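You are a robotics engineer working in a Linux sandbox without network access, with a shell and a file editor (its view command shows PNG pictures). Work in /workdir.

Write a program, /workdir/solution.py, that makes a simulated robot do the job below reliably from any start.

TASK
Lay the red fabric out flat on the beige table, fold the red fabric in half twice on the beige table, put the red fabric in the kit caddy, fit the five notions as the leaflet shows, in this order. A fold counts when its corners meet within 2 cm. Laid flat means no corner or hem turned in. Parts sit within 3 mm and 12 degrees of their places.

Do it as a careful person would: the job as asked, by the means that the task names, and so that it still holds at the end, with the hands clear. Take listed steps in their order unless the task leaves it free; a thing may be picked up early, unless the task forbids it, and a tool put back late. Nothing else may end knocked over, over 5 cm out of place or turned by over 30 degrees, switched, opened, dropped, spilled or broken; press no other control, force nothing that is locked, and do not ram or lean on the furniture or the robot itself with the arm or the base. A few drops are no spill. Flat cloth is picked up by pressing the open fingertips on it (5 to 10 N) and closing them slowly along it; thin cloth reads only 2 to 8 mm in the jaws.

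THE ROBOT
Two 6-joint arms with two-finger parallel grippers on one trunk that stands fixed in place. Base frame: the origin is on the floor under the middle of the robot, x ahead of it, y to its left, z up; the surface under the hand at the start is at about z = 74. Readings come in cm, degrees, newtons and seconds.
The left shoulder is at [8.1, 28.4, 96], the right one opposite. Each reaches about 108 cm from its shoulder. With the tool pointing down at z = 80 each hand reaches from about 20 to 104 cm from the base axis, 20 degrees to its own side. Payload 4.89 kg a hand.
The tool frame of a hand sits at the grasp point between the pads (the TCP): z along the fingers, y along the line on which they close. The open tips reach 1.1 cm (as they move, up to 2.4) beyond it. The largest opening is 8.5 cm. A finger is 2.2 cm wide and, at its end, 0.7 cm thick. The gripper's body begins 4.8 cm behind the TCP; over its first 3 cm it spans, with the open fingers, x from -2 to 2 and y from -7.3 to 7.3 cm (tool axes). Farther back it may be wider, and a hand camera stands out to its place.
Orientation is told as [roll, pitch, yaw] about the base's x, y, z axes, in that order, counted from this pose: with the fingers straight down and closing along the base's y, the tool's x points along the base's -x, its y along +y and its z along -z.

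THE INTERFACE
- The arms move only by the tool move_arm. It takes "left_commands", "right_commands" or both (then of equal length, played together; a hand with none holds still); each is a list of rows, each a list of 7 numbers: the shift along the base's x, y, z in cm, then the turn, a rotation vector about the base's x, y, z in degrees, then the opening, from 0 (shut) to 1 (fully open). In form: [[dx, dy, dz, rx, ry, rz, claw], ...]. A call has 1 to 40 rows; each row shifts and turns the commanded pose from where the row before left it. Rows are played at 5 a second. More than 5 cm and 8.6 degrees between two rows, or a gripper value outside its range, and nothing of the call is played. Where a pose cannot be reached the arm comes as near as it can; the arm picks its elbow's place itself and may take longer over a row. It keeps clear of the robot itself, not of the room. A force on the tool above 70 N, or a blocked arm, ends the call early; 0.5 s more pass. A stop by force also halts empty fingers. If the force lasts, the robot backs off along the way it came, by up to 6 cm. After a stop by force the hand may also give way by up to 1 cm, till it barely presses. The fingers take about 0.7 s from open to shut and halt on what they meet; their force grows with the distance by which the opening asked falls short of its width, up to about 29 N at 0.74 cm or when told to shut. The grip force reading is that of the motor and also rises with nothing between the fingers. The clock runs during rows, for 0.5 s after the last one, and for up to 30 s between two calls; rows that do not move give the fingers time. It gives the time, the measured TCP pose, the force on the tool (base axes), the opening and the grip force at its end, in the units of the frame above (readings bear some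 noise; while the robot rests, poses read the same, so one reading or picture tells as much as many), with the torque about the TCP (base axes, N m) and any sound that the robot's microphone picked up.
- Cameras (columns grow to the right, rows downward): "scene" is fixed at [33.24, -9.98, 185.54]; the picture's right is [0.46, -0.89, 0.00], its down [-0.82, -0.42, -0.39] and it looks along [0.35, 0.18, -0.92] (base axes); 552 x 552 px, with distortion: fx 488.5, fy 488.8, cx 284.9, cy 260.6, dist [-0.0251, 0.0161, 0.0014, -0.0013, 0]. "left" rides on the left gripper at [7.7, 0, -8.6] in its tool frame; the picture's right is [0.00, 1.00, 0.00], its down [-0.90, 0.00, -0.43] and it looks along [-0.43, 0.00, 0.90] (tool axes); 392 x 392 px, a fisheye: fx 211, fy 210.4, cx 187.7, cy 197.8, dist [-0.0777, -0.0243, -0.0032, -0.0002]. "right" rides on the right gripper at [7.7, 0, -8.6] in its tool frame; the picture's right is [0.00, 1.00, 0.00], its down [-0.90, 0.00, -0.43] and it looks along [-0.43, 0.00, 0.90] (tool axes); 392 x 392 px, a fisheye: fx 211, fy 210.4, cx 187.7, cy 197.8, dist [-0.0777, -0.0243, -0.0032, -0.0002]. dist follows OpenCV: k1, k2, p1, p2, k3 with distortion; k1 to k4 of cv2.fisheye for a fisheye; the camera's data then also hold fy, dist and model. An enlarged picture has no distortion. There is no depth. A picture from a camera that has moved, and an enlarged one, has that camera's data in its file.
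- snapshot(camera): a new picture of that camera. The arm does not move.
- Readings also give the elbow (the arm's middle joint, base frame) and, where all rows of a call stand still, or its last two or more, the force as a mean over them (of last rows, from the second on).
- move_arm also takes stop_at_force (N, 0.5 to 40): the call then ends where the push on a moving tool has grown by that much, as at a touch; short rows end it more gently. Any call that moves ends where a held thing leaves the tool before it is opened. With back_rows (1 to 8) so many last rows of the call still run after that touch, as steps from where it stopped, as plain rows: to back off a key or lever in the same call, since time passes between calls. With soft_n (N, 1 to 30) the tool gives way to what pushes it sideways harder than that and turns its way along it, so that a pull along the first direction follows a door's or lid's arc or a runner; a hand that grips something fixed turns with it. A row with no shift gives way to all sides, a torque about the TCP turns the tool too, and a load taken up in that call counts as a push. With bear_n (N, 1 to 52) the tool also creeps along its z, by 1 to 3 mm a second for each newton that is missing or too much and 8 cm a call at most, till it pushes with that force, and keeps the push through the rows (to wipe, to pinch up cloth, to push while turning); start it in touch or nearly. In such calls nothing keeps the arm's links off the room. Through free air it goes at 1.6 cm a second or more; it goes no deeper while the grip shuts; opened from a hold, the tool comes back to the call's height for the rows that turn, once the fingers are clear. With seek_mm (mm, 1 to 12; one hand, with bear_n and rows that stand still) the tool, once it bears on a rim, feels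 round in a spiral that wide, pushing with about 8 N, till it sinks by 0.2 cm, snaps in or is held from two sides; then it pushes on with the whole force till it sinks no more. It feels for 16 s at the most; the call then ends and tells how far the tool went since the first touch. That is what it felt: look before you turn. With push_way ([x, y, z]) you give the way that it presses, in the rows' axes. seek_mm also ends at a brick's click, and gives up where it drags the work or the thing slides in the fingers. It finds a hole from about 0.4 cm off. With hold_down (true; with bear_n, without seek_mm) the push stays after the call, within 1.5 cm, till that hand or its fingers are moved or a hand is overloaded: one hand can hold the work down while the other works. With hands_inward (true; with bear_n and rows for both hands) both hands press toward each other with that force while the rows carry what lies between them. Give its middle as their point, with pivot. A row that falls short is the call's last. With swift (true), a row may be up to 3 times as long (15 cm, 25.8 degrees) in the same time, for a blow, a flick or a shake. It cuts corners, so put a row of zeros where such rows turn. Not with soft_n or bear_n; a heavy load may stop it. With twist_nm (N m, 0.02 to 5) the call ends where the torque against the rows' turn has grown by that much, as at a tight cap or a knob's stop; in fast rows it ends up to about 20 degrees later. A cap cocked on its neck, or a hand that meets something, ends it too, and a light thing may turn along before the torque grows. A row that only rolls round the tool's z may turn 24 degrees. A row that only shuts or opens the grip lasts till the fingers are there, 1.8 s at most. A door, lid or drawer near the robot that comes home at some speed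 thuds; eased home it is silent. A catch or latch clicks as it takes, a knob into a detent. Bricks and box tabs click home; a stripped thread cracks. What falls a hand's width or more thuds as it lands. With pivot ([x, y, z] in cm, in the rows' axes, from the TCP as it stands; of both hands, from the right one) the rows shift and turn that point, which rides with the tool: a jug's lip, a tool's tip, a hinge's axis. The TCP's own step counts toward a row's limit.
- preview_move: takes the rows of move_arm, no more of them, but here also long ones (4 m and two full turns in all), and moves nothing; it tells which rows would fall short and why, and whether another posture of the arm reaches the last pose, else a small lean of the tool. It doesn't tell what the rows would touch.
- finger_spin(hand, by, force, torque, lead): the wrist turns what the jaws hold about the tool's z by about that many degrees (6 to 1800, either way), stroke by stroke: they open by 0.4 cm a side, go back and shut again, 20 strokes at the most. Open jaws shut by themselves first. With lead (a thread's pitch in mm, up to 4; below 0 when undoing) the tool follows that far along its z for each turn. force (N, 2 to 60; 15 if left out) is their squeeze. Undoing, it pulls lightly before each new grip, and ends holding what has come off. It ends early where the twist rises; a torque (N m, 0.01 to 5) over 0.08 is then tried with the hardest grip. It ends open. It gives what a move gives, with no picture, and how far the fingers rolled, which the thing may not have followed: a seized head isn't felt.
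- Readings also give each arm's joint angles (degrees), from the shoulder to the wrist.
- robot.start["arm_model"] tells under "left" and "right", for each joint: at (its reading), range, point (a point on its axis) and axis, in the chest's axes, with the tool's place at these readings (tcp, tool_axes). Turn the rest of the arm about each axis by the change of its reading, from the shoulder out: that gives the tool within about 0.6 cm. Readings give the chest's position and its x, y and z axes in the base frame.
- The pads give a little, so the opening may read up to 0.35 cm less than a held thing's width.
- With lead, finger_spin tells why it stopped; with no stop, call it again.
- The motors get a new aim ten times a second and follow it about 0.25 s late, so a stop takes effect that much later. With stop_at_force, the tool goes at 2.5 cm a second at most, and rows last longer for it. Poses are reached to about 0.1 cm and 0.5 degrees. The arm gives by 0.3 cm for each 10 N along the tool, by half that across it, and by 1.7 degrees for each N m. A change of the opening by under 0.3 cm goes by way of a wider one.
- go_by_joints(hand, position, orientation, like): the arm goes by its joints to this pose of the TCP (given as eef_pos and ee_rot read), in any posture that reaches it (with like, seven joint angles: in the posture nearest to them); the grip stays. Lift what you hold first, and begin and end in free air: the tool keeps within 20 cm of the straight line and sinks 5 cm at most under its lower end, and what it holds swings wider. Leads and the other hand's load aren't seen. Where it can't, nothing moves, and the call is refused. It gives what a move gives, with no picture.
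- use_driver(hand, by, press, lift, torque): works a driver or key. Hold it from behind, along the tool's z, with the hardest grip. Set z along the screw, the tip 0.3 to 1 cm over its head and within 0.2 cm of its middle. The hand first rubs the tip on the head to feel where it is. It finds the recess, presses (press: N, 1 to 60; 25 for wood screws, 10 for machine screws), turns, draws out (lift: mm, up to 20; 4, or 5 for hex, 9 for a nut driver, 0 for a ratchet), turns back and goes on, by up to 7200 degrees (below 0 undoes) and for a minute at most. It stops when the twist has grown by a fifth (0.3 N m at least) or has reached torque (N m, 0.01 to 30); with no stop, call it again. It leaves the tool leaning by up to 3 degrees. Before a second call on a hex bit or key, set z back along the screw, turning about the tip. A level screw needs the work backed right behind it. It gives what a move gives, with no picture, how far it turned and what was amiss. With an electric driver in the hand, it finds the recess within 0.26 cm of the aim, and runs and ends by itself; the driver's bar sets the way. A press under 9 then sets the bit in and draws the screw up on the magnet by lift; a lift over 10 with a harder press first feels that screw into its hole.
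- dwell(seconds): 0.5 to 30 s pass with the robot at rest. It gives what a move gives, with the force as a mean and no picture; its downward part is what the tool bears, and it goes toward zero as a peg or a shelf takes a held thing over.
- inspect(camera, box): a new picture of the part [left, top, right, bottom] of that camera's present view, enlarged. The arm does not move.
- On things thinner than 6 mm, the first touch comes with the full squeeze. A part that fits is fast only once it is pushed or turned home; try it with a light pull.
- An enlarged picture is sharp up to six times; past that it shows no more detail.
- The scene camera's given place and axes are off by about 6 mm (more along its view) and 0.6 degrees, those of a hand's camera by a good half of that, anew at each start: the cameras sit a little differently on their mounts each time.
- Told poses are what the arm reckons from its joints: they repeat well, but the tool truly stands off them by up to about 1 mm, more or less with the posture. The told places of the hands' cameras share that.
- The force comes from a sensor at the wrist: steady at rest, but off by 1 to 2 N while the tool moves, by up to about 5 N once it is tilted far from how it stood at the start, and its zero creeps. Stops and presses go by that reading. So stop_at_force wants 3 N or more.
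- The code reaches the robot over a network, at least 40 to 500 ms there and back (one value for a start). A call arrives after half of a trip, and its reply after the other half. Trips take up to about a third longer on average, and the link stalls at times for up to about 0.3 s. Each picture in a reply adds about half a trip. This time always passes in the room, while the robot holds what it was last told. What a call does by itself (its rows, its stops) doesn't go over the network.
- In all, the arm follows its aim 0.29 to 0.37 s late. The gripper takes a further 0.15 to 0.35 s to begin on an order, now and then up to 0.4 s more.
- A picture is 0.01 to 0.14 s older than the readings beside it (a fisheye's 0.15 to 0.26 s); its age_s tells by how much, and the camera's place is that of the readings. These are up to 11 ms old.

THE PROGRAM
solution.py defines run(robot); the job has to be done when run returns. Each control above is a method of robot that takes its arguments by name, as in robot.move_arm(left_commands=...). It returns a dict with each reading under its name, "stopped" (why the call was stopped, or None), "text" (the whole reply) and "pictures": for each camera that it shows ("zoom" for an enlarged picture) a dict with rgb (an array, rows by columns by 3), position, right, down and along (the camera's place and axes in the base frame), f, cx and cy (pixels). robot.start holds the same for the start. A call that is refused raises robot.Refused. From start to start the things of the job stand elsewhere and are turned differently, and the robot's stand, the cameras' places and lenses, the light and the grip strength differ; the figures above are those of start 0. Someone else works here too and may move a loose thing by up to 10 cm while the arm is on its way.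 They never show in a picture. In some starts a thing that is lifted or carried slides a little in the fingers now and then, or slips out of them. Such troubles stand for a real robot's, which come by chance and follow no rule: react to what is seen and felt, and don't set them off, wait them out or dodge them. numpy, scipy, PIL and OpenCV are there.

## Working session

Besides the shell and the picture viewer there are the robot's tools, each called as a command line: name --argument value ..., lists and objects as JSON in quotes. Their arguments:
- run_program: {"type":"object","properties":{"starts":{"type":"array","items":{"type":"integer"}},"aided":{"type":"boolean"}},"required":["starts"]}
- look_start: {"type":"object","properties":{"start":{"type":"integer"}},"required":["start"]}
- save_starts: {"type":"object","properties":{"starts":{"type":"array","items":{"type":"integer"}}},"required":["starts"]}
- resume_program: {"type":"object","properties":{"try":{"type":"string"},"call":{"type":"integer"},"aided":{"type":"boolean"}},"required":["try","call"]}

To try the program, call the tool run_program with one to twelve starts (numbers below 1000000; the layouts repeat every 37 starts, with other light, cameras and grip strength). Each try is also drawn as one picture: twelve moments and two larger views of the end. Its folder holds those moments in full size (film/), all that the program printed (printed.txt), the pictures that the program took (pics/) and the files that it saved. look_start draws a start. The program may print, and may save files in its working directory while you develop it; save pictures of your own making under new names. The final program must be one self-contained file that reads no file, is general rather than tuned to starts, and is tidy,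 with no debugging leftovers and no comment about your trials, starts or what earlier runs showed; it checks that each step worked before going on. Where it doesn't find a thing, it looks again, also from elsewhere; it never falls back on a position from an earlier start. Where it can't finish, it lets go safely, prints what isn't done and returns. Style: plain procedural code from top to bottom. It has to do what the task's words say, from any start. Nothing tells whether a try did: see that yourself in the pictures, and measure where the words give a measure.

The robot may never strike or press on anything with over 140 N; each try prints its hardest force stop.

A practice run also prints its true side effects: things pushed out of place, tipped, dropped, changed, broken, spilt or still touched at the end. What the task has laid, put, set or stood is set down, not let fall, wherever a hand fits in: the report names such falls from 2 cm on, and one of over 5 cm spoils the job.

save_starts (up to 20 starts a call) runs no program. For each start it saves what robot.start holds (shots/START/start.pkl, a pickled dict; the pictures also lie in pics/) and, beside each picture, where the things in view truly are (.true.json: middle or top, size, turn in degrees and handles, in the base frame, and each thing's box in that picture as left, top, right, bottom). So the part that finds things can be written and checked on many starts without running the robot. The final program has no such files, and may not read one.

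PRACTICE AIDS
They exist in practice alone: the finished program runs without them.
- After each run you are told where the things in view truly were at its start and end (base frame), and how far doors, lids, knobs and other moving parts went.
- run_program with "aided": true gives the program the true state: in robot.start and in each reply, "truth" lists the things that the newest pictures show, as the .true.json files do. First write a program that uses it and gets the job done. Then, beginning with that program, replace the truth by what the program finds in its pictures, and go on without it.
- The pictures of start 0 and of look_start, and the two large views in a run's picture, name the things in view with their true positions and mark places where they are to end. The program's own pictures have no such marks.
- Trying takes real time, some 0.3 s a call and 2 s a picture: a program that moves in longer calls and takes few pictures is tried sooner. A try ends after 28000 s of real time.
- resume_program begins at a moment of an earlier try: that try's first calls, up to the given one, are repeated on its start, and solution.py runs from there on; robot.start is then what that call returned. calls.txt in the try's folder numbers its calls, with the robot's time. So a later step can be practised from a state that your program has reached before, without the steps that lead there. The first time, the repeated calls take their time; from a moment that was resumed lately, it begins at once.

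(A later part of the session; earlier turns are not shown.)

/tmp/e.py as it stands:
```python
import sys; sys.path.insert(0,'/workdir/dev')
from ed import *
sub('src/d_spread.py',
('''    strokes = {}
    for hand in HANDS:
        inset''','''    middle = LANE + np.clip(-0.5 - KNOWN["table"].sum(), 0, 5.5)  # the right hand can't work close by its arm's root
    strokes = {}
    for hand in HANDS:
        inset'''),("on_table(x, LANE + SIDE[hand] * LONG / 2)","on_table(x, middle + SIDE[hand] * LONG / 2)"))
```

```bash
cd /workdir && cat src/d_spread.py
```

```text
# ---------------------------------------------------------------- seeing the fabric

LONG, SHORT = 46.0, 30.0
BLUR = 0.12  # how far the outline seen lies outside the true one
PRESS = 0.15  # how much deeper than a touch the fingertips go to press with about 6 N
LANE = 28.0  # from the table's right edge to the middle of the free part of its top
DANGLE_X = 66.0  # fabric that hangs this far from the trunk leaves a hand room to come at it from the side


def on_table(x, y, height=0):
    """A point told from the table's front right corner."""
    return above(KNOWN["table"] + (x, y), height)


def other(hand):
    return HANDS[hand == "left"]


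def rise(hand, height):
    """The waypoint that lifts a hand to at least that height."""
    return eased(hand, above(position(hand), max(position(hand)[2] - TABLE, height)), orientation(hand))


def stand_by(hand):
    """The way that takes a hand up and out of the other one's view."""
    return [rise(hand, 16), (on_table(12, LANE + 7 + 43 * SIDE[hand], 30), rpy(), WIDE)]


def fabric_patch(picture, points):
    """Which of a 2-d array of points show the fabric."""
    red, green, blue = cv2.split(cv2.GaussianBlur(sample(picture, picture["rgb"], points), (0, 0), 1))
    pink = ((red + blue) / 2 - green > 0.035 * red + 2) & (red > blue)
    return largest_patch(ndimage.binary_opening(pink, iterations=2))


def fabric_outline(picture, low, high, height):
    """The fabric's outline within a rectangle, counterclockwise with a point each 0.25 cm; or None."""
    points = grid(low, high, height, 0.1)
    patch = fabric_patch(picture, points).astype(np.uint8)
    patch = cv2.morphologyEx(patch, cv2.MORPH_CLOSE, cv2.getStructuringElement(cv2.MORPH_ELLIPSE, (35, 35)))
    contours, _ = cv2.findContours(patch, cv2.RETR_EXTERNAL, cv2.CHAIN_APPROX_NONE)
    if not contours or cv2.contourArea(contours[0]) < 60 / 0.1 ** 2:
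        return None
    line = ndimage.gaussian_filter1d(points[0, 0, :2] + 0.1 * contours[0][:, 0, ::-1], 1.5, 0, mode="wrap")
    run = np.concatenate([[0], np.cumsum(np.linalg.norm(np.diff(line, axis=0), axis=1))])
    return np.column_stack([np.interp(np.arange(0, run[-1], 0.25), run, values) for values in line.T])


def look_at_fabric():
    """The fabric's outline, seen from over the table; from elsewhere too if it is missing or washed out."""
    seen = []
    for hand, y in (("right", LANE - 2), ("left", LANE + 8), ("right", LANE - 15)):
        move({other(hand): stand_by(other(hand)), hand: [rise(hand, 16)]})
        hover(hand, on_table(22, y, 30), rpy())
        picture = snapshot(hand)
        line = fabric_outline(picture, on_table(-8, -8), on_table(48, 66), 0.3)
        if line is not None:
            rim = sample(picture, picture["rgb"][..., 0], np.array([[above(point, 0.3) for point in line]]))
            seen.append((np.mean(rim > 253), picture, line))
            if seen[-1][0] < 0.1 or len(seen) > 1:
                break
    if not seen:
        raise RuntimeError("the fabric wasn't found")
    _, KNOWN["view"], line = min(seen, key=lambda view: view[0])
    return line


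def area_of(line):
    return cv2.contourArea(line.astype(np.float32))


def depth_in(line, point):
    """How far inside an outline a point lies; below zero, outside."""
    return cv2.pointPolygonTest(line.astype(np.float32), point.tolist(), True)


def box_of(line, along):
    """The rectangle that fits an outline: middle, and direction, length and width of the axis nearest along."""
    chords = (np.roll(line, -24, 0) - line) @ [1, 1j]
    turn = wrap(np.degrees(np.angle(np.sum(chords ** 4))) / 4, 90, along)
    axes = np.array([heading(turn), heading(turn + 90)])
    low = np.array([np.median(values[values < values.min() + 2]) for values in axes @ line.T])
    high = np.array([np.median(values[values > values.max() - 2]) for values in axes @ line.T])
    return (low + high) / 2 @ axes, turn, *(high - low - 2 * BLUR)


def tips_of(line):
    """Where an outline comes to a point: place, direction into the fabric and angle between the two edges."""
    def edges(near, far):
        ahead, behind = (np.roll(line, way * far, 0) - np.roll(line, way * near, 0) for way in (-1, 1))
        first, last = (np.degrees(np.arctan2(edge[:, 1], edge[:, 0])) for edge in (ahead, behind))
        return first, (last - first) % 360

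    _, bend = edges(0, 10)
    first, angle = edges(2, 16)
    sharpest = (bend == ndimage.minimum_filter1d(bend, 17, mode="wrap")) & (bend < 150)
    return [dict(place=line[index], inward=first[index] + angle[index] / 2, angle=angle[index])
            for index in np.flatnonzero(sharpest)]


def outermost_tip(line, hand):
    """The tip that stands out most on that hand's side, the sharper the better."""
    return max(tips_of(line), key=lambda tip: SIDE[hand] * tip["place"][1] - max(tip["angle"] - 95, 0) / 6)


def square_tips(line, within):
    return [tip for tip in tips_of(line) if abs(tip["angle"] - 90) < within]


def long_hem(line, way):
    """The two corners, by hand, of the long hem that lies free farthest along x (way 1) or against it (-1)."""
    def along_edge(tip, far):
        return abs(abs(wrap(angle_of(far["place"] - tip["place"]) - tip["inward"])) - 45) < 25

    tips = sorted(square_tips(line, 32), key=lambda tip: -tip["place"][1])
    hems = [dict(left=left, right=right) for index, left in enumerate(tips) for right in tips[index + 1:]
            if -4.5 < length(left["place"] - right["place"]) - LONG < 1.2
            and along_edge(left, right) and along_edge(right, left)
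            and min(left["place"][0], right["place"][0]) > KNOWN["table"][0] - 0.5]
    return max(hems, key=lambda hem: way * (hem["left"]["place"] + hem["right"]["place"])[0], default=None)


def free_far_hem(line):
    """The far long hem, if it lies free and the fabric lies spread behind it."""
    hem = long_hem(line, 1)
    behind = hem and all(end["place"][0] > line[:, 0].mean() for end in hem.values())
    return behind and area_of(line) > 0.55 * LONG * SHORT and hem


def straight_hem(line, way):
    """Like long_hem, for fabric that lies open: told from its sides, since a corner may be bent up."""
    middle, turn, deep, wide = box_of(line, 0)
    return {hand: dict(place=placed([*middle, turn], [way * deep / 2, side * wide / 2, 0])[:2],
                       inward=turn + angle_of((-way, -side))) for hand, side in SIDE.items()}


def heap_points(line):
    """Points that lie well inside the fabric's outline."""
    points = grid(line.min(0), line.max(0), 0, 1).reshape(-1, 3)[:, :2]
    return [point for point in points if depth_in(line, point) > 3.5]


# ---------------------------------------------------------------- laying the fabric flat

def within_reach(hand, place, turned):
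    return length(place + 24 * turned.apply(UP) - (6, 42 * SIDE[hand], 94)) < 89


def eased(hand, place, turned):
    """A waypoint whose tool leans outward just enough for the arm to reach it."""
    for tilt in range(0, 61, 3):
        leaning = lean(outward(hand, place), tilt, 0) * turned
        if within_reach(hand, place, leaning):
            break
    return place, leaning


def feel_ground(hand, place):
    """Lower a hand till it touches at about that place; a fold that stands up may seem a touch at first."""
    for _ in range(3):
        touched = move({hand: [place - 0.8 * UP]}, step=0.25, stop_at_force=4)
        if position(hand)[2] < place[2] + 0.6:
            break
    return touched


def touch_down(hand, spots, yaw, gap, ground=0):
    """Bring both fingertips down on the fabric at the first spot, leaning so as to reach the others too."""
    if length((position(other(hand)) - above(spots[0], 0))[:2]) < 36 and position(other(hand))[2] > TABLE + 8:
        if not holds_fabric(other(hand)):
            move({other(hand): stand_by(other(hand))})
    for yaw, tilt in [(way, tilt) for way in (yaw, outward(hand, spots[0])) for tilt in range(0, 41, 4)]:
        turned = lean(wrap(yaw, 180, outward(hand, spots[0])), tilt, yaw)
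        back = tip_reach(gap) * turned.apply(UP) + (ground + 1.1 * np.sin(np.radians(tilt))) * UP
        if all(within_reach(hand, above(spot, 5) + back, turned) for spot in spots):
            move({hand: [rise(hand, 14), (*eased(hand, above(spots[0], 12) + back, turned), gap),
                         (above(spots[0], 5) + back, turned), above(spots[0], 1.4) + back]}, rest=1)
            return feel_ground(hand, above(spots[0], 0) + back)
    return False


def holds_fabric(hand):
    return 0.095 < opening(hand) < 2


def pinch(hand, tip, inset=1.85, ground=0):
    """Pinch a tip of the fabric up from the table. Tells whether the jaws hold it."""
    gaps = np.linspace(4, 0, 9)
    yaw = wrap(tip["inward"], 180, -90 * SIDE[hand])
    if not touch_down(hand, [tip["place"] + inset * heading(tip["inward"])], yaw, gaps[0], ground):
        return False
    pressed, turned = position(hand) - (PRESS + tip_reach(gaps[0])) * UP, orientation(hand)
    move({hand: [(pressed + tip_reach(gap) * UP, rpy(yaw=2 * (gaps[0] - gap)) * turned, gap) for gap in gaps]}, rest=4)
    move({hand: [position(hand) + 0.3 * UP, (), (), position(hand) + 3 * UP]}, step=1.5)
    if not holds_fabric(hand):
        move({hand: [(None, None, gaps[0])]}, rest=3)
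    return holds_fabric(hand)


def shake(hands, swing):
    """Shake the hanging fabric back and forth, so that its folds fall out."""
    rows = [[share * swing, 0, 0, 0, 0, 0, 0] for share in (0.5, -1, 0, 1, 0, -1, 0, 1, 0, -0.5, 0, 0, 0, 0)]
    KNOWN["readings"] = KNOWN["robot"].move_arm(swift=True, **{hand + "_commands": rows for hand in hands})


def release_fabric(hands):
    """Lower what the hands hold of the fabric to the table, open them and lift them off."""
    hands = list(filter(holds_fabric, hands))
    if hands:
        places = {hand: np.clip(position(hand), on_table(10, 5, 4), on_table(32, 52, 4)) for hand in hands}
        move({hand: [rise(hand, 5), eased(hand, places[hand], orientation(hand)), (None, None, 4.0)]
              for hand in hands}, step=3, rest=4)
        move({hand: [rise(hand, 14)] for hand in hands}, step=2)


def dangling(hand, y, height):
    """A waypoint for the one hand that carries the fabric; y counts from the lane's middle to the hand's side."""
    side = SIDE[hand]
    place = above((DANGLE_X, KNOWN["table"][1] + LANE + side * y), height)
    return eased(hand, place, lean(-25 * side, 0.6 * height, -90 * side))


def from_side(place, toward, distance):
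    """The waypoint at which the open hand, nearly level and with its camera below, points at a place."""
    turned = lean(toward, 68, toward)
    return place + distance * turned.apply(UP), turned, WIDE


def lowest_tip(picture, axis, toward):
    """The lowest 3 cm of the fabric that hangs around an upright axis: their middle as seen, and their area."""
    heights, aside = np.meshgrid(np.arange(2, 48, 0.1), np.arange(-20, 20, 0.1), indexing="ij")
    points = above(axis, 0) + heights[..., None] * UP + aside[..., None] * [*heading(toward + 90), 0]
    patch = fabric_patch(picture, points)
    if patch.sum() < 30 / 0.1 ** 2:
        raise RuntimeError("the hanging fabric wasn't seen")
    tip = largest_patch(patch & (heights < heights[patch].min() + 3))
    return points[tip].mean(0), tip.sum() * 0.1 ** 2


def catch_lowest_corner(hand):
    """Let the fabric hang from the other hand and take its lowest corner, from the side that shows it edge-on."""
    holder = other(hand)
    move({hand: stand_by(hand)})
    move({holder: [rise(holder, 15), dangling(holder, 5, 35), dangling(holder, 5, 66)]})
    shake([holder], 9)
    axis, views = position(holder), []
    for toward in SIDE[hand] * np.array([-43, -115]):
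        move({hand: [from_side(above(axis, 20), toward, 22)]}, rest=3)
        picture = snapshot(hand)
        views.append((picture, *lowest_tip(picture, axis, toward), toward))
    tip = crossing(view[:2] for view in views)
    toward = min(views, key=lambda view: view[2])[3]
    move({hand: [from_side(tip, toward, 16), from_side(tip, toward, 6)]})
    shut = [(None, None, gap) for gap in np.linspace(WIDE, 0, 9)]
    move({hand: [from_side(tip, toward, 0.3), *shut]}, step=1.2, rest=4)
    return holds_fabric(hand)


def look_past_holder(hand):
    """The fabric's outline as this hand sees it while the other one holds on; or None."""
    move({hand: [rise(hand, 14)]})
    hover(hand, on_table(20, LANE + 13 * SIDE[hand], 26), rpy())
    return fabric_outline(snapshot(hand), on_table(-2, -2), on_table(46, 60), 0.3)


def hem_end(line, hand):
    """Of the two corners that trail behind a diagonal, at best the one that a long hem joins to the other hand."""
    held = position(other(hand))[:2]
    tips = [tip for tip in square_tips(line, 20) if tip["place"][0] < held[0] - 10 and length(tip["place"] - held) > 24]
    return min(tips, key=lambda tip: (length(tip["place"] - held) < 31, tip["place"][0]), default=None)


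def print_cut(picture, start, angle):
    """How sharply a straight hem cuts through the print, if one runs from about that place at about that angle."""
    along, across = np.meshgrid(np.arange(1, 14, 0.1), np.linspace(-2.5, 2.5, 101), indexing="ij")
    sharpness = []
    for turn in angle + np.arange(-12, 12.1, 1.5):
        points = above(start, 0.3) + np.stack([along, across, 0 * along], -1) @ rpy(yaw=-turn).as_matrix()
        light = np.log(sample(picture, picture["rgb"][..., 1], points) + 10)
        ridge = ndimage.gaussian_filter1d(abs(ndimage.gaussian_filter(light, (3, 2), order=(0, 2))).mean(0), 2.5)
        sharpness.append(ridge[36:65].max() / np.median(ridge))
    return max(sharpness)


def hem_is_covered(line, hand):
    """Whether, past the notch where two hems cross, the one that leads to the other hand runs under the other."""
    notches = [notch for notch in tips_of(line[::-1]) if length(notch["place"] - on_table(15, LANE)[:2]) < 13]
    if not notches:
        return False
    notch = min(notches, key=lambda notch: notch["angle"])
    picture = close_up(hand, above(notch["place"] + (4, 0), 0), (8, 15, 0))
    toward_this, toward_other = (notch["inward"] + 180 + side * SIDE[hand] * notch["angle"] / 2 for side in (1, -1))
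    return print_cut(picture, notch["place"], toward_this) > 1.03 * print_cut(picture, notch["place"], toward_other)


def pinch_hem_end(hand):
    for inset in (1.85, 2.25, 2.65):
        line = look_past_holder(hand)
        tip = line is not None and hem_end(line, hand)
        if not tip or not holds_fabric(other(hand)):
            return False
        if pinch(hand, tip, inset):
            return True
    return False


def held_apart(span, yaw, *way):
    """Waypoints of the two hands as they carry the fabric between them through pairs of x and height."""
    return {hand: [eased(hand, on_table(x, LANE + side * span / 2, height), rpy(yaw=-yaw * side)) for x, height in way]
            for hand, side in SIDE.items()}


def hang_between_hands(span, yaw):
    """Lift the fabric by two tips and draw it nearly taut. Gives the distance between the hands, or 0."""
    slack = min(length(position("left") - position("right")) - 2, span - 7)
    move({hand: [rise(hand, 24)] for hand in HANDS})
    move(held_apart(slack, yaw, (14, 36)), rest=2)
    if move(held_apart(span, yaw, (14, 36)), step=0.4, stop_at_force=3.5):
        span = length(position("left") - position("right")) - 1
        move(held_apart(span, yaw, (14, 36)))
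    return span if all(map(holds_fabric, HANDS)) else 0


def let_hem_fall(hand):
    away = position(hand) + (-1, 3 * SIDE[hand], 2)
    move({hand: [(None, None, 3.0)]}, rest=4)
    move({hand: [away]}, step=0.8)
    move({hand: [rise(hand, 14)]}, step=2.5)


def lay_over_edge(hand):
    """Draw the fabric by a long hem toward the robot and let that hem hang free over the table's edge.

    The hand named lets go only once the other one has seen the fabric lie open; else it draws it back onto the table.
    """
    span = hang_between_hands(LONG - 3, 45)
    if span > LONG - 9:
        shake(HANDS, 8)
        move(held_apart(span, 45, (16, 39), (37, 38)), step=2, rest=4)
        move(held_apart(span, 45, (35, 34), (24, 27), (12, 20), (3, 9), (-0.5, 4), (-1.5, 2.7)), step=1.6)
        let_hem_fall(other(hand))
        line = look_past_holder(other(hand))
        if line is not None and free_far_hem(line):
            let_hem_fall(hand)
        else:
            move({hand: [eased(hand, on_table(15, LANE + 14 * SIDE[hand], 7), orientation(hand))]}, step=1.5)


def take_diagonal(hand):
    """Let go with this hand and take the corner that hangs farthest from the other. Gives their distance, or 0."""
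    move({hand: [(None, None, WIDE)]}, rest=2)
    return catch_lowest_corner(hand) and hang_between_hands(np.hypot(LONG, SHORT) - 6, 90)


def take_hem_end(hand, span):
    """Change over from a diagonal to a long hem. Gives the hand that has taken hold last, or False.

    Laid down by the diagonal between the hands, the fabric shows its other two corners. The hem has to be that of
    the upper layer, since the upper layer would wind itself round the lower one's.
    """
    shake(HANDS, 8)
    move(held_apart(span, 90, (-3, 32), (-3, 18), (9, 7), (29, 5)), step=3)
    release_fabric([hand])
    line = look_past_holder(hand)
    if line is not None and hem_is_covered(line, hand) and pinch(hand, outermost_tip(line, hand), 2.4):
        hand = other(hand)
        release_fabric([hand])
    return pinch_hem_end(hand) and hand


def open_out(line, hand, by_hem):
    """Take the fabric up, on request by its near hem if that lies free, and try to lay it down open."""
    hem = by_hem and area_of(line) > 0.7 * LONG * SHORT and long_hem(line, -1)
    if pinch(hand, hem[hand] if hem else outermost_tip(line, hand)) and hem and pinch(other(hand), hem[other(hand)]):
        lay_over_edge(hand)
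    for handover in range(8):
        hand = other(hand) if holds_fabric(hand) else hand
        if not holds_fabric(other(hand)):
            return
        span = take_diagonal(hand)
        if span > LONG + 1 and (handover or hem):  # a tip pinched from a heap is often a fold, not a corner
            taker = take_hem_end(other(hand), span)
            if taker:
                lay_over_edge(taker)


def slide(strokes, gap, turn):
    """Press on the fabric and slide it, turning it by an angle. strokes gives each hand's place, goal and yaw."""
    if not all(touch_down(hand, (place, goal), yaw, gap) for hand, (place, goal, yaw) in strokes.items()):
        raise RuntimeError("the fabric lies out of reach")
    ways = {}
    for hand, (place, goal, _) in strokes.items():
        pressed = position(hand) - PRESS * UP
        ways[hand] = [pressed, (pressed + [*(goal[:2] - place[:2]), 0], rpy(yaw=turn) * orientation(hand))]
    move(ways, step=0.8, turn=5, rest=1)
    if gap == 0:  # fabric may cling to shut jaws
        move({hand: [(position(hand) + 0.4 * UP, None, 3.0)] for hand in strokes}, rest=3)
    move({hand: [position(hand) + 4 * UP] for hand in strokes}, step=2)


def slide_hem(hem, x, way):
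    """Draw the near (way -1) or far (1) hem by both its ends till it lies square at x from the table's edge."""
    askew = angle_of(hem["left"]["place"] - hem["right"]["place"]) - 90
    middle = LANE + np.clip(-0.5 - KNOWN["table"].sum(), 0, 5.5)  # the right hand can't work close by its arm's root
    strokes = {}
    for hand in HANDS:
        inset = np.array([-3.6 * way, -2.0 * SIDE[hand], 0])
        strokes[hand] = (placed([*hem[hand]["place"], askew], inset),
                         on_table(x, middle + SIDE[hand] * LONG / 2) + inset, -45 * SIDE[hand])
    slide(strokes, 0, -askew)


def touch_corner(hand, corner, ground=0):
    """Set the shut fingers on the fabric near a corner. Gives the stroke from there to the corner, or None."""
    spots = [above(corner["place"] + inset * heading(corner["inward"]), 0) for inset in (4.2, 1.2)]
    return spots[1] - spots[0] if touch_down(hand, spots, wrap(corner["inward"] + 90, 180), 0, ground) else None


def iron(hand, corner, ground=0):
    """Stroke a corner outward and press it down. The hand stays on it."""
    stroke = touch_corner(hand, corner, ground)
    if stroke is not None:
        first, last = position(hand), position(hand) + stroke
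        move({hand: [first + 0.35 * UP, (), last + 0.35 * UP, (), last - PRESS * UP]}, step=0.5, rest=3)


def untuck(hand, corner):
    """Ruck the fabric up behind a corner and let it spring back, so that a tip that is tucked under comes out."""
    inward = np.array([*heading(corner["inward"]), 0])
    if touch_corner(hand, dict(corner, place=corner["place"] + 3.3 * inward[:2])) is not None:
        way = ((0, 3), (-3.7, 3), (-3.7, 1.8), (-2.2, -PRESS), (0, -PRESS), (0, 0.35), (-3.6, 0.35), (-3.6, -PRESS))
        move({hand: [position(hand) + inside * inward + up * UP for inside, up in way]}, step=0.5, rest=2)


def iron_hems(line, ways):
    """Iron the corners of the far (way 1) or near (-1) hem, the other hand holding a far corner down meanwhile."""
    touch_corner("left", straight_hem(line, 1)["left"])
    for hand, order in (("right", ways[::-1]), ("left", ways)):
        for way in order:
            iron(hand, straight_hem(line, way)[hand])


def lies_open(line):
    _, turn, deep, wide = box_of(line, 0)
    return abs(turn) < 20 and abs(deep - SHORT) < 1.5 and abs(wide - LONG) < 1.5 and area_of(line) > 0.98 * deep * wide


def lies_flat(line, slack=0.7):
    """Whether the fabric lies open on the table and reaches to within slack of its rectangle's corners and sides."""
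    far, near = ([corner["place"] for corner in straight_hem(line, way).values()] for way in (1, -1))
    rim = np.vstack([np.linspace(*ends, 15) for ends in (far, near, *zip(far, near))])
    return lies_open(line) and np.all(line > KNOWN["table"]) and all(depth_in(line, point) > -slack for point in rim)


def smooth_fabric():
    """If the fabric's far hem lies free, draw all of it onto the table by that hem. Gives the outline."""
    line = look_at_fabric()
    for _ in range(2):
        if not free_far_hem(line):
            break
        slide_hem(free_far_hem(line), SHORT + 2, 1)
        line = look_at_fabric()
        if lies_open(line):
            for hand, corner in (*straight_hem(line, 1).items(), *straight_hem(line, -1).items()):
                if depth_in(line, corner["place"]) < -0.65:
                    untuck(hand, corner)
            iron_hems(line, (1, -1))
            line = look_at_fabric()
        if lies_flat(line):
            break
    return line


def put_fabric_down():
    """Leave whatever the hands hold of the fabric lying on the free part of the table."""
    hands = list(filter(holds_fabric, HANDS))
    if len(hands) == 1:
        hand, way = hands[0], ((3, 35), (0, 58), (-8, 56), (-6, 45), (8, 22), (21, 5))
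        move({other(hand): stand_by(other(hand))})
        move({hand: [rise(hand, 15), *(dangling(hand, y, height) for y, height in way)]}, step=3)
    release_fabric(hands)


def spread_fabric():
    """Lay the fabric out flat. Gives its outline."""
    for attempt, hand in enumerate(("right", "right", "left") * 4):
        try:
            put_fabric_down()
            line = smooth_fabric()
            if lies_flat(line):
                return line
            if attempt > 3 and lies_flat(line, slack=1.2):
                print("Not quite flat: the tip of a corner stays bent in. Going on with it as it is.")
                return line
            open_out(line, hand, by_hem=attempt % 2)
        except RuntimeError as trouble:
            print(f"Spreading the fabric anew, as {trouble}.")
    put_fabric_down()
    raise RuntimeError("the fabric wouldn't lie flat")
```

```bash
cd /workdir && cat dev/e.py; cat dev/st.py; cat dev/tv.py; diff src_059/e_fold.py src_076/e_fold.py | head -150; ls runs | tail -30
```

```text
def corners(tag):
    C=np.array(true('red fabric')['own_corners']); log('SPREAD',tag,max(length(a-b) for a in C for b in C),C-C.mean(0))
def experiment(robot):
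    restore('061_start119'); line=look_at_fabric(); corners('table')
    way=take_packet(line,-90); corners('turned')
    tray=placed(KNOWN['caddy'],above((TRAY_MIDDLE,0),0))
    move({'left':way[:4]},step=1.5); move({'right':[eased('right',tray+(-30,-44,24),lean(40,45,40))]})
    def shot(): keep('w',close_up('right',above(position('left')-(0,4,0),(position('left')[2]-74)/2),(7,11,11))); corners('w')
    for w in way[3:]: move({'left':[w]},step=1.5); shot()
    back = heading(KNOWN["caddy"][2] + 90)
    move({"left": [(position("left") + [*(-0.8 * back), 0.5], None, 4.0)]}, rest=3)
    move({"left": [position("left") + [*(far * back), up] for far, up in ((1.2, 1), (2.5, 3.5), (2.5, 10))]}, step=1); shot()
    look_at_tray(); corners('tray')
import glob,re,sys,numpy as np
np.set_printoptions(precision=1,suppress=True,linewidth=220)
# per run: offsets of NL, NR, FR corners from FL (in the strip frame x,y) at each stage of the last folding
def f(v): return '%4.1f,%4.1f'%tuple(v[:2])
for p in sys.argv[1:]:
  for fn in sorted(glob.glob('/workdir/runs/%s*/log.txt'%p)):
    L=open(fn).read().split('\n'); idx=[i for i,l in enumerate(L) if l.startswith('> spread_fabric')] or [0]
    for a,b in zip(idx,idx[1:]+[len(L)]):
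        looks=[]; n=0
        for l in L[a:b]:
            if l.startswith('> scoop') and '-> True' in l: n+=1
            if l.startswith('> pinch'): break
            if l.startswith('TRUE look'): looks.append((n,np.array(eval(re.search(r'\[\[.*\]\]',l).group(0)))))
        if not n or not looks: continue
        C=looks[0][1]; o=np.argsort(-C[:,0]); FL,FR=sorted(o[:2],key=lambda i:-C[i,1]); NL,NR=sorted(o[2:],key=lambda i:-C[i,1])
        def mx(C): return max(np.linalg.norm(C[i]-C[j]) for i in range(4) for j in range(4))
        def rel(C,t): R=np.array([[np.cos(t),-np.sin(t)],[np.sin(t),np.cos(t)]]); return ' '.join(f((C[k]-C[FL])[:2]@R) for k in (NL,NR,FR))+' =%.1f'%mx(C)
        s=fn.split('/')[3].replace('_start',':').ljust(8)
        one=[C for k,C in looks if k==1]; two=[C for k,C in looks if k==2]; three=[C for k,C in looks if k==3]
        if one: s+='F1 L%s R%s > L%s R%s'%(f(one[0][NL]-one[0][FL]),f(one[0][NR]-one[0][FR]),f(one[-1][NL]-one[-1][FL]),f(one[-1][NR]-one[-1][FR]))
        tb=[C for C in two if abs(C[FL,0]-one[-1][FL,0])<5]; tn=[C for C in two if abs(C[FL,0]-one[-1][FL,0])>=5]
        if tb: s+=' |F2 %.1f> %s'%(mx(tb[0]),rel(tb[-1],0))
        if tn: s+=' |turn %.1f'%mx(tn[-1])
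        if three: s+=' |tray %.1f> %s'%(mx(three[0]),rel(three[-1],np.pi))
        print(s)
from off import *
# tv.py cols prefix...  tray views
import glob
ims=[];lab=[]
for a in sys.argv[2:]:
  for r in sorted(glob.glob('/workdir/runs/%s*'%a)):
    last=-99
    for p in sorted(lds(r,'fab'),key=lambda p:p['call']):
        if p['line'] is None or p['known']['caddy'] is None: continue
        cd=np.array(p['known']['caddy']); l=p['line']
        if l[:,1].mean()<cd[1]-10: continue
        if p["call"]-last<20 and os.environ.get("ONE"): continue
        last=p["call"]
        c=cd[:2]+(14.6,0); pts=grid(c-(12,15),c+(12,15),1.7,0.08); im=bgr(sample(p,p['rgb'],pts))
        px=lambda q:(int((q[1]-c[1]+15)/.08),int((q[0]-c[0]+12)/.08))
        cv2.polylines(im,[np.array([px(q) for q in l])],True,(255,0,0),1)
        cv2.circle(im,px(straight_hem(l,-1)['right']['place']),4,(255,255,0),1)
        if p['truth']:
            for i,q in enumerate(tr(p,'red fabric')['own_corners']): cv2.circle(im,px(q),2,(0,255,0),-1)
        ims.append(im); lab.append('%s #%d'%(r[-12:],p['call']))
mont(ims,int(sys.argv[1]),'/workdir/v/a.png',lab)
6c6,29
< OFF_MIDDLE = 2.2  # the packet is gripped this much nearer its four loose corners, so that none of them flops over
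---
> OFF_MIDDLE = 2.6  # the packet is gripped this much nearer its four loose corners, so that none of them flops over
> 
> 
> def print_at(corner, near, far, height):
>     """The fabric's print in the square from near to far inside a corner, its rows along the long hem; its points."""
>     long, short = sorted((heading(corner["inward"] + turn) for turn in (-45, 45)), key=lambda way: abs(way[0]))
>     steps = np.arange(near, far, 0.1)
>     points = above(corner["place"], height) + steps[:, None, None] * [*long, 0] + steps[:, None] * [*short, 0]
>     red, green, _ = cv2.split(sample(KNOWN["view"], KNOWN["view"]["rgb"], points))
>     return cv2.GaussianBlur(green / (red + 5), (0, 0), 1.5), points
> 
> 
> def note_prints(line):
>     """Remember the print at each corner of the flat fabric: by it, a corner is found on top of other layers."""
>     KNOWN["prints"] = {(way, hand): print_at(corner, 0.5, 5.5, 0.2)[0]
>                        for way in (1, -1) for hand, corner in straight_hem(line, way).items()}
> 
> 
> def corner_offset(which, expected, height):
>     """How far one of the fabric's own corners lies from where it is expected; None if it isn't there whole."""
>     shown, points = print_at(expected, -4, 9.5, height)
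>     likeness = cv2.matchTemplate(shown[5:, 5:], KNOWN["prints"][which], cv2.TM_CCOEFF_NORMED)
>     best = np.unravel_index(likeness.argmax(), likeness.shape)
>     return points[best][:2] - expected["place"] if likeness[best] > 0.88 else None
18,19c41,45
<     """Ways to a hem that juts over the table's edge: one brings a finger up under it, one shuts the jaws on it."""
<     def waypoint(inside, height, gap=6.0):
---
>     """Ways to a hem that juts over the table's edge: one brings a finger up under it, one shuts the jaws on it.
> 
>     The steeper the fingers, the wider they open to clear the table and the sooner they rise to lift the hem.
>     """
>     def waypoint(inside, height, gap):
22,24c48,51
<     steps = ((-4, 3), (-3.6, -2.6), (-0.45, -2.8), (-0.45, -0.5), (-0.3, 0.5), (0.3, 0.75))
<     under = [waypoint(*step) for step in steps]
<     gaps = [*np.linspace(6, 0, 9), 0]
---
>     wide, short = np.interp(tilt, (30, 45), (8, 6)), np.interp(tilt, (30, 45), (1.4, 0.45))
>     steps = ((-4, 3), (-3.6, -2.6), (-short, -2.8), (-0.45, -0.5), (-0.3, 0.5), (0.3, 0.75))
>     under = [waypoint(*step, wide) for step in steps]
>     gaps = [*np.linspace(wide, 0, round(1.5 * wide)), 0]
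66a94,108
> def corner_drag(hand, corner):
>     """How far along x a far corner has moved from that place, as the hand over it sees."""
>     middle = corner - (0, 2 * SIDE[hand])
>     points = grid(middle - (4, 1), middle + (2, 1), 0.2, 0.1)
>     patch = fabric_patch(snapshot(hand), points)
>     return np.median(patch.sum(0)) * 0.1 - 4 - BLUR if patch[0].any() else 0
> 
> 
> def aimed_anew(hand, arc, corner):
>     """The rest of an arc, corrected for fabric that the closing jaws have drawn over the table's edge."""
>     shifts = np.linspace(0, 1.5 * corner_drag(hand, corner), len(arc) + 1)[1:]
>     aimed = [(place + (shift, 0, 0), *rest) for shift, (place, *rest) in zip(shifts, arc)]
>     return aimed if reachable({hand: aimed}) else arc
> 
> 
73c115
<     plans = {}
---
>     far_hem, ways, arcs = straight_hem(line, 1), {}, {}
75c117
<         corner = straight_hem(line, 1)[hand]["place"] - KNOWN["table"]
---
>         corner = far_hem[hand]["place"] - KNOWN["table"]
79c121
<         plans[hand] = first_reachable(hand, [
---
>         ways[hand], arcs[hand] = first_reachable(hand, [
82,83c124,126
<     if scoop({hand: plan[0] for hand, plan in plans.items()}):
<         move({hand: plan[1] for hand, plan in plans.items()}, step=1.5, rest=1)
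---
>     if scoop(ways):
>         move({hand: arcs[hand][:6] for hand in HANDS}, step=1.5, rest=2)
>         move({hand: aimed_anew(hand, arcs[hand][6:], far_hem[hand]["place"]) for hand in HANDS}, step=1.5, rest=1)
101c144
<     edge, landing = end - lying * heading(turn), lying - OVERHANG - 1.5
---
>     edge, landing = end - lying * heading(turn), lying - OVERHANG - 0.85
115,119c158,176
< def has_size(line, long, wide):
<     """Whether the fabric's layers lie on each other: it covers a rectangle of that size and hardly more."""
<     turn = box_of(line, 90)[1]
<     excess = np.ptp(line @ np.transpose([heading(turn), heading(turn + 90)]), axis=0) - (long, wide)
<     return -1.5 < excess[0] < 1.7 and -1.2 < excess[1] < 1.5 and area_of(line) > 0.9 * long * wide
---
> def has_size(line, folds):
>     """Whether the fabric covers the rectangle that so many folds leave, and hardly more."""
>     turn, size = box_of(line, 90)[1], (LONG / folds, SHORT / 2)
>     excess = np.ptp(line @ np.transpose([heading(turn), heading(turn + 90)]), axis=0) - size
>     most = (2.3, 1.1) if folds == 1 else (1.7, 1.6)
>     return np.all(excess < most) and np.all(excess > (-1.5, -1.2)) and area_of(line) > 0.9 * np.prod(size)
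> 
> 
> def corners_meet(line, which, onto, height, slack):
>     """Whether one of the fabric's own corners lies on top, within slack (x, y) of a corner of the outline, and no
>     other layer's tip shows nearby. Once the print has failed several times, the outline alone has to do.
>     """
>     corner = straight_hem(line, onto[0])[onto[1]]
>     offset = corner_offset(which, corner, height)
>     if offset is None:
>         KNOWN["unseen"] += 1
>         return KNOWN["unseen"] > 3
>     stray = any(1.6 < length(tip["place"] - corner["place"] - offset) < 11.5 for tip in tips_of(line))
>     return not stray and np.all(abs(offset) < slack)
123a181
>     note_prints(line)
124a183,184
>     if not (has_size(line, 1) and all(corners_meet(line, (-1, hand), (1, hand), 0.4, (1.7, 1.1)) for hand in HANDS)):
>         return None
126c186
<         if has_size(line, LONG, SHORT / 2):
---
>         if has_size(line, 1):
128c188,189
<     return line if has_size(line, LONG / 2, SHORT / 2) else None
---
>     even = has_size(line, 2) and corners_meet(line, (1, "right"), (1, "left"), 0.9, (1.2, 1.5))
>     return line if even else None
134c195
<     slide({"left": (middle + (long / 2 - 9) * heading(turn), on_table(8 - OVERHANG, LANE + 14), turn - 270)},
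---
>     slide({"left": (middle + (long / 2 - 9) * heading(turn), on_table(8.5 - OVERHANG, LANE + 14), turn - 270)},
142,143c203,204
<     lay = [(placed(caddy, above((TRAY_MIDDLE - OFF_MIDDLE + height / 15, y), height)), caddy[2] + 90, tilt)
<            for y, height, tilt in ((11, 27, 0), (12, 21.5, 0), (8, 19, 5), (3, 16, 15), (-4, 9.5, 25), (-8, 2.2, 32))]
---
>     lay = [(placed(caddy, above((TRAY_MIDDLE - OFF_MIDDLE + (height - 1) / 9, y), height)), caddy[2] + 90, tilt)
>            for y, height, tilt in ((11, 27, 0), (12, 21.5, 0), (8, 19, 5), (3, 16, 15), (-4, 9.5, 25), (-7.3, 2.2, 32))]
155c216,217
<     return fabric_outline(snapshot("left"), tray - (30, 25, 0), tray + (20, 30, 0), TRAY_FLOOR + 0.7)
---
>     KNOWN["view"] = snapshot("left")
>     return fabric_outline(KNOWN["view"], tray - (30, 25, 0), tray + (20, 30, 0), TRAY_FLOOR + 0.7)
163c225
<     return inside and has_size(line, LONG / 2, SHORT / 2)
---
>     return inside and has_size(line, 2)
186d247
<     move({"left": [(None, None, 2.1)]}, rest=3)
187a249
>     move({"left": [(position("left") + [*(-0.8 * back), 0.5], None, 4.0)]}, rest=3)
193c255
<     return lies_in_tray(line)
---
072_start154
072_start156
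073_start156
074_start121
074_start122
074_start123
074_start125
074_start127
074_start128
074_start129
074_start130
074_start150
074_start152
074_start153
074_start156
075_start129
076_start120
076_start122
076_start123
076_start125
076_start127
076_start128
076_start129
076_start149
076_start150
076_start152
076_start153
076_start156
077_start119
078_start119
```

```bash
cd /workdir && python3 dev/st.py 055 059 074 076 | sed 's/F1.*|F2/F2/' ; grep -n "scoop\|corners_meet\|find_caddy" runs/076_start123/log.txt runs/076_start128/log.txt runs/076_start120/log.txt | cut -c1-140
```

```text
055:74  F2 0.7> -0.6,-0.3 -0.4, 0.0 -0.3,-0.4 =0.7 |turn 0.7 |tray 1.1> -0.6,-0.3 -0.1,-0.6  0.2,-1.0 =1.1
055:76  F2 1.1>  0.2,-0.3 -0.1, 0.4  0.3,-0.3 =1.1 |turn 1.3 |tray 1.3>  0.2,-0.2 -0.0, 0.3  0.5,-0.4 =1.3
055:77  F2 1.1> -1.1, 0.1 -0.5,-0.1 -0.6,-0.2 =1.1 |turn 1.3 |tray 1.1> -0.8,-0.0 -0.1,-0.2 -0.2,-0.4 =0.9
055:78  F2 1.0>  0.2,-0.2 -0.3, 0.2  0.1,-0.6 =0.9 |turn 0.9 |tray 0.9>  0.2,-0.1 -0.2,-0.1  0.3,-0.8 =0.9
055:79  F2 1.0> -0.4,-0.3 -0.9,-0.2 -0.1,-0.5 =1.0 |turn 1.3 |tray 1.2> -0.3,-0.3 -0.7,-0.3  0.3,-0.7 =1.1
055:82  F2 1.2>  0.3,-0.3  0.0, 0.8  0.0, 0.0 =1.2 |turn 1.2 |tray 1.1>  0.1,-0.3 -0.0, 0.8  0.2,-0.1 =1.2
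055:83  F1 L-0.3, 0.2 R 2.2, 1.4 > L-0.4, 0.3 R 2.9, 1.4
055:83  F2 1.7> -0.6,-0.5  0.1, 0.4 -0.2,-0.9 =1.3 |turn 1.4 |tray 1.5> -0.4,-0.3  0.5, 0.1  0.7,-1.4 =1.6
055:85  F2 1.5>  0.1, 0.4  0.3,-0.6  0.5,-1.2 =1.7 |turn 1.6 |tray 1.6>  0.2, 0.4  0.5,-0.7  0.7,-1.1 =1.6
055:86  F2 1.0> -0.1, 0.2 -0.4,-0.4 -0.3,-0.5 =0.9 |turn 1.2 |tray 1.0> -0.0, 0.3 -0.2,-0.4 -0.1,-0.6 =1.0
055:87  F2 0.8> -0.7, 0.1  0.0, 0.0 -0.1, 0.1 =0.8 |turn 0.9 |tray 1.3> -0.6,-0.1  0.3,-0.7  0.4,-0.7 =1.2
055:89  F2 2.1> -0.9,-0.3 -1.7,-1.2 -0.5,-0.8 =2.1 |turn 2.1 |tray 2.3> -0.5,-0.4 -0.3,-0.9  0.1,-1.2 =1.6
055:90  F2 1.1> -0.2,-0.1 -0.9, 0.3  0.0, 0.1 =1.0 |turn 1.2 |tray 1.2> -0.1,-0.2 -0.8,-0.2  0.1,-0.4 =1.0
074:121 F2 1.3> -0.1,-0.2 -0.7, 0.9 -0.1, 0.5 =1.3 |turn 1.2 |tray 1.3>  0.1,-0.2 -0.9, 0.8 -0.3, 0.2 =1.4
074:128 F2 1.8> -0.8, 0.0 -1.5, 0.7 -0.9, 0.5 =1.7 |turn 1.8 |tray 1.7> -0.5,-0.3 -1.6, 0.2 -0.8,-0.0 =1.7
074:130 F2 1.4> -0.4, 0.3 -0.2, 1.0 -1.1, 0.8 =1.4 |turn 1.5 |tray 0.9> -0.1, 0.3  0.2, 0.9 -0.6, 0.6 =0.9
074:150 F2 1.0> -0.3,-0.2 -0.6, 0.7 -0.2, 0.3 =1.0 |turn 1.0 |tray 0.9> -0.1,-0.1 -0.2, 0.2  0.3,-0.4 =0.8
074:152 F2 1.4> -0.5,-0.5 -1.4, 0.2 -0.7, 0.0 =1.4 |turn 1.3 |tray 1.5> -0.5,-0.5 -1.3,-0.0  0.1,-0.5 =1.5
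074:153 F2 1.7> -0.5,-0.2  0.1, 0.6  0.6,-1.0 =1.7 |turn 1.7 |tray 3.5>  0.2,-0.9  1.0,-0.3  1.8,-2.3 =3.0
074:156 F2 1.2> -0.2,-0.3 -0.7,-0.3  0.1,-0.6 =1.0 |turn 1.2 |tray 1.2> -0.1,-0.3 -0.5,-0.5  0.5,-0.7 =1.1
076:120 F2 1.4>  0.1,-0.5  0.0, 0.9  0.0, 0.2 =1.4 |turn 1.4 |tray 2.6>  1.3,-2.2  1.4,-0.9  1.6,-1.6 =2.6
076:122 F2 1.3>  0.1,-0.3 -0.4, 0.9  0.2,-0.2 =1.4 |turn 1.3 |tray 1.7> -0.1,-0.0 -0.7, 0.5 -0.1,-0.8 =1.4
076:123 F2 1.1>  0.2,-0.1  0.3, 1.0  0.4, 0.7 =1.1 |turn 1.1 |tray 3.9>  3.0,-0.2  3.4, 0.8  3.7, 0.2 =3.8
076:125 F2 1.2> -0.3,-0.5 -0.3, 0.7 -0.1, 0.0 =1.2 |turn 1.1 |tray 1.8> -0.3,-0.4  0.1,-0.7  0.6,-1.6 =1.8
076:128 F2 1.0> -0.2, 0.2 -0.1, 1.0 -0.2, 0.8 =1.0 |turn 1.1 |tray 3.5>  3.2,-0.5  3.1, 1.1  3.3, 0.8 =3.4
076:129 F2 1.5> -0.4, 0.0 -0.8, 1.2 -0.4, 0.9 =1.5 |turn 1.4 |tray 1.1>  0.0,-0.6 -0.1, 0.4  0.5,-0.2 =1.2
076:149 F2 1.4> -0.8,-0.7 -1.1, 0.7 -0.3, 0.0 =1.4 |turn 1.5 |tray 1.5> -0.7,-0.8 -0.8,-0.2  0.4,-1.1 =1.5
076:150 F2 1.5> -0.1,-0.7 -0.7, 0.6 -0.2,-0.1 =1.4 |turn 1.5 |tray 1.8>  0.4,-1.5 -0.0, 0.3  0.6,-0.6 =1.8
076:152 F2 11.8> -1.1,-0.1 -0.2, 0.8 -8.2,-7.9 =11.9
076:153 F2 4.4> -0.8,-0.2 -4.0,-1.8  0.1,-0.4 =4.4
runs/076_start123/log.txt:9:> find_caddy #24 t24 -> None [-10.44, -0.05, 0.01]
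runs/076_start123/log.txt:203:> scoop #243 t495 {'left': ['..', '..'], 'right': ['..', '..']} -> True 
runs/076_start123/log.txt:229:> corners_meet #268 t549 .. [-1, 'left'] [1, 'left'] 0.4 [1.7, 1.1] -> True 
runs/076_start123/log.txt:231:> corners_meet #268 t549 .. [-1, 'right'] [1, 'right'] 0.4 [1.7, 1.1] -> True 
runs/076_start123/log.txt:244:> scoop #281 t578 {'right': ['..', '..']} -> True 
runs/076_start123/log.txt:263:> corners_meet #297 t618 .. [1, 'right'] [1, 'left'] 0.9 [1.2, 1.5] -> True 
runs/076_start123/log.txt:267:> find_caddy #306 t627 -> None [-10.43, -0.05, 0.03]
runs/076_start123/log.txt:280:> scoop #320 t670 {'left': ['..', '..']} -> True 
runs/076_start123/log.txt:300:> corners_meet #336 t710 .. [1, 'right'] [-1, 'right'] 1.9 [1.4, 1.5] -> True 
runs/076_start128/log.txt:9:> find_caddy #24 t21 -> None [-10.46, -0.04, 0.0]
runs/076_start128/log.txt:178:> scoop #213 t410 {'left': ['..', '..'], 'right': ['..', '..']} -> True 
runs/076_start128/log.txt:204:> corners_meet #238 t462 .. [-1, 'left'] [1, 'left'] 0.4 [1.7, 1.1] -> True 
runs/076_start128/log.txt:206:> corners_meet #238 t462 .. [-1, 'right'] [1, 'right'] 0.4 [1.7, 1.1] -> True 
runs/076_start128/log.txt:219:> scoop #251 t489 {'right': ['..', '..']} -> True 
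runs/076_start128/log.txt:238:> corners_meet #267 t526 .. [1, 'right'] [1, 'left'] 0.9 [1.2, 1.5] -> True 
runs/076_start128/log.txt:242:> find_caddy #276 t534 -> None [-10.45, -0.05, -0.08]
runs/076_start128/log.txt:255:> scoop #290 t577 {'left': ['..', '..']} -> True 
runs/076_start128/log.txt:274:> corners_meet #305 t614 .. [1, 'right'] [-1, 'right'] 1.9 [1.4, 1.5] -> True 
runs/076_start120/log.txt:9:> find_caddy #24 t29 -> None [-10.53, -0.16, -0.05]
runs/076_start120/log.txt:186:> scoop #223 t493 {'left': ['..', '..'], 'right': ['..', '..']} -> True 
runs/076_start120/log.txt:212:> corners_meet #248 t551 .. [-1, 'left'] [1, 'left'] 0.4 [1.7, 1.1] -> True 
runs/076_start120/log.txt:214:> corners_meet #248 t551 .. [-1, 'right'] [1, 'right'] 0.4 [1.7, 1.1] -> True 
runs/076_start120/log.txt:227:> scoop #261 t584 {'right': ['..', '..']} -> True 
runs/076_start120/log.txt:246:> corners_meet #277 t625 .. [1, 'right'] [1, 'left'] 0.9 [1.2, 1.5] -> True 
runs/076_start120/log.txt:250:> find_caddy #286 t636 -> None [-10.54, -0.14, -0.29]
runs/076_start120/log.txt:263:> scoop #300 t682 {'left': ['..', '..']} -> True 
runs/076_start120/log.txt:282:> corners_meet #315 t723 .. [1, 'right'] [-1, 'right'] 1.9 [1.4, 1.5] -> True 
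```

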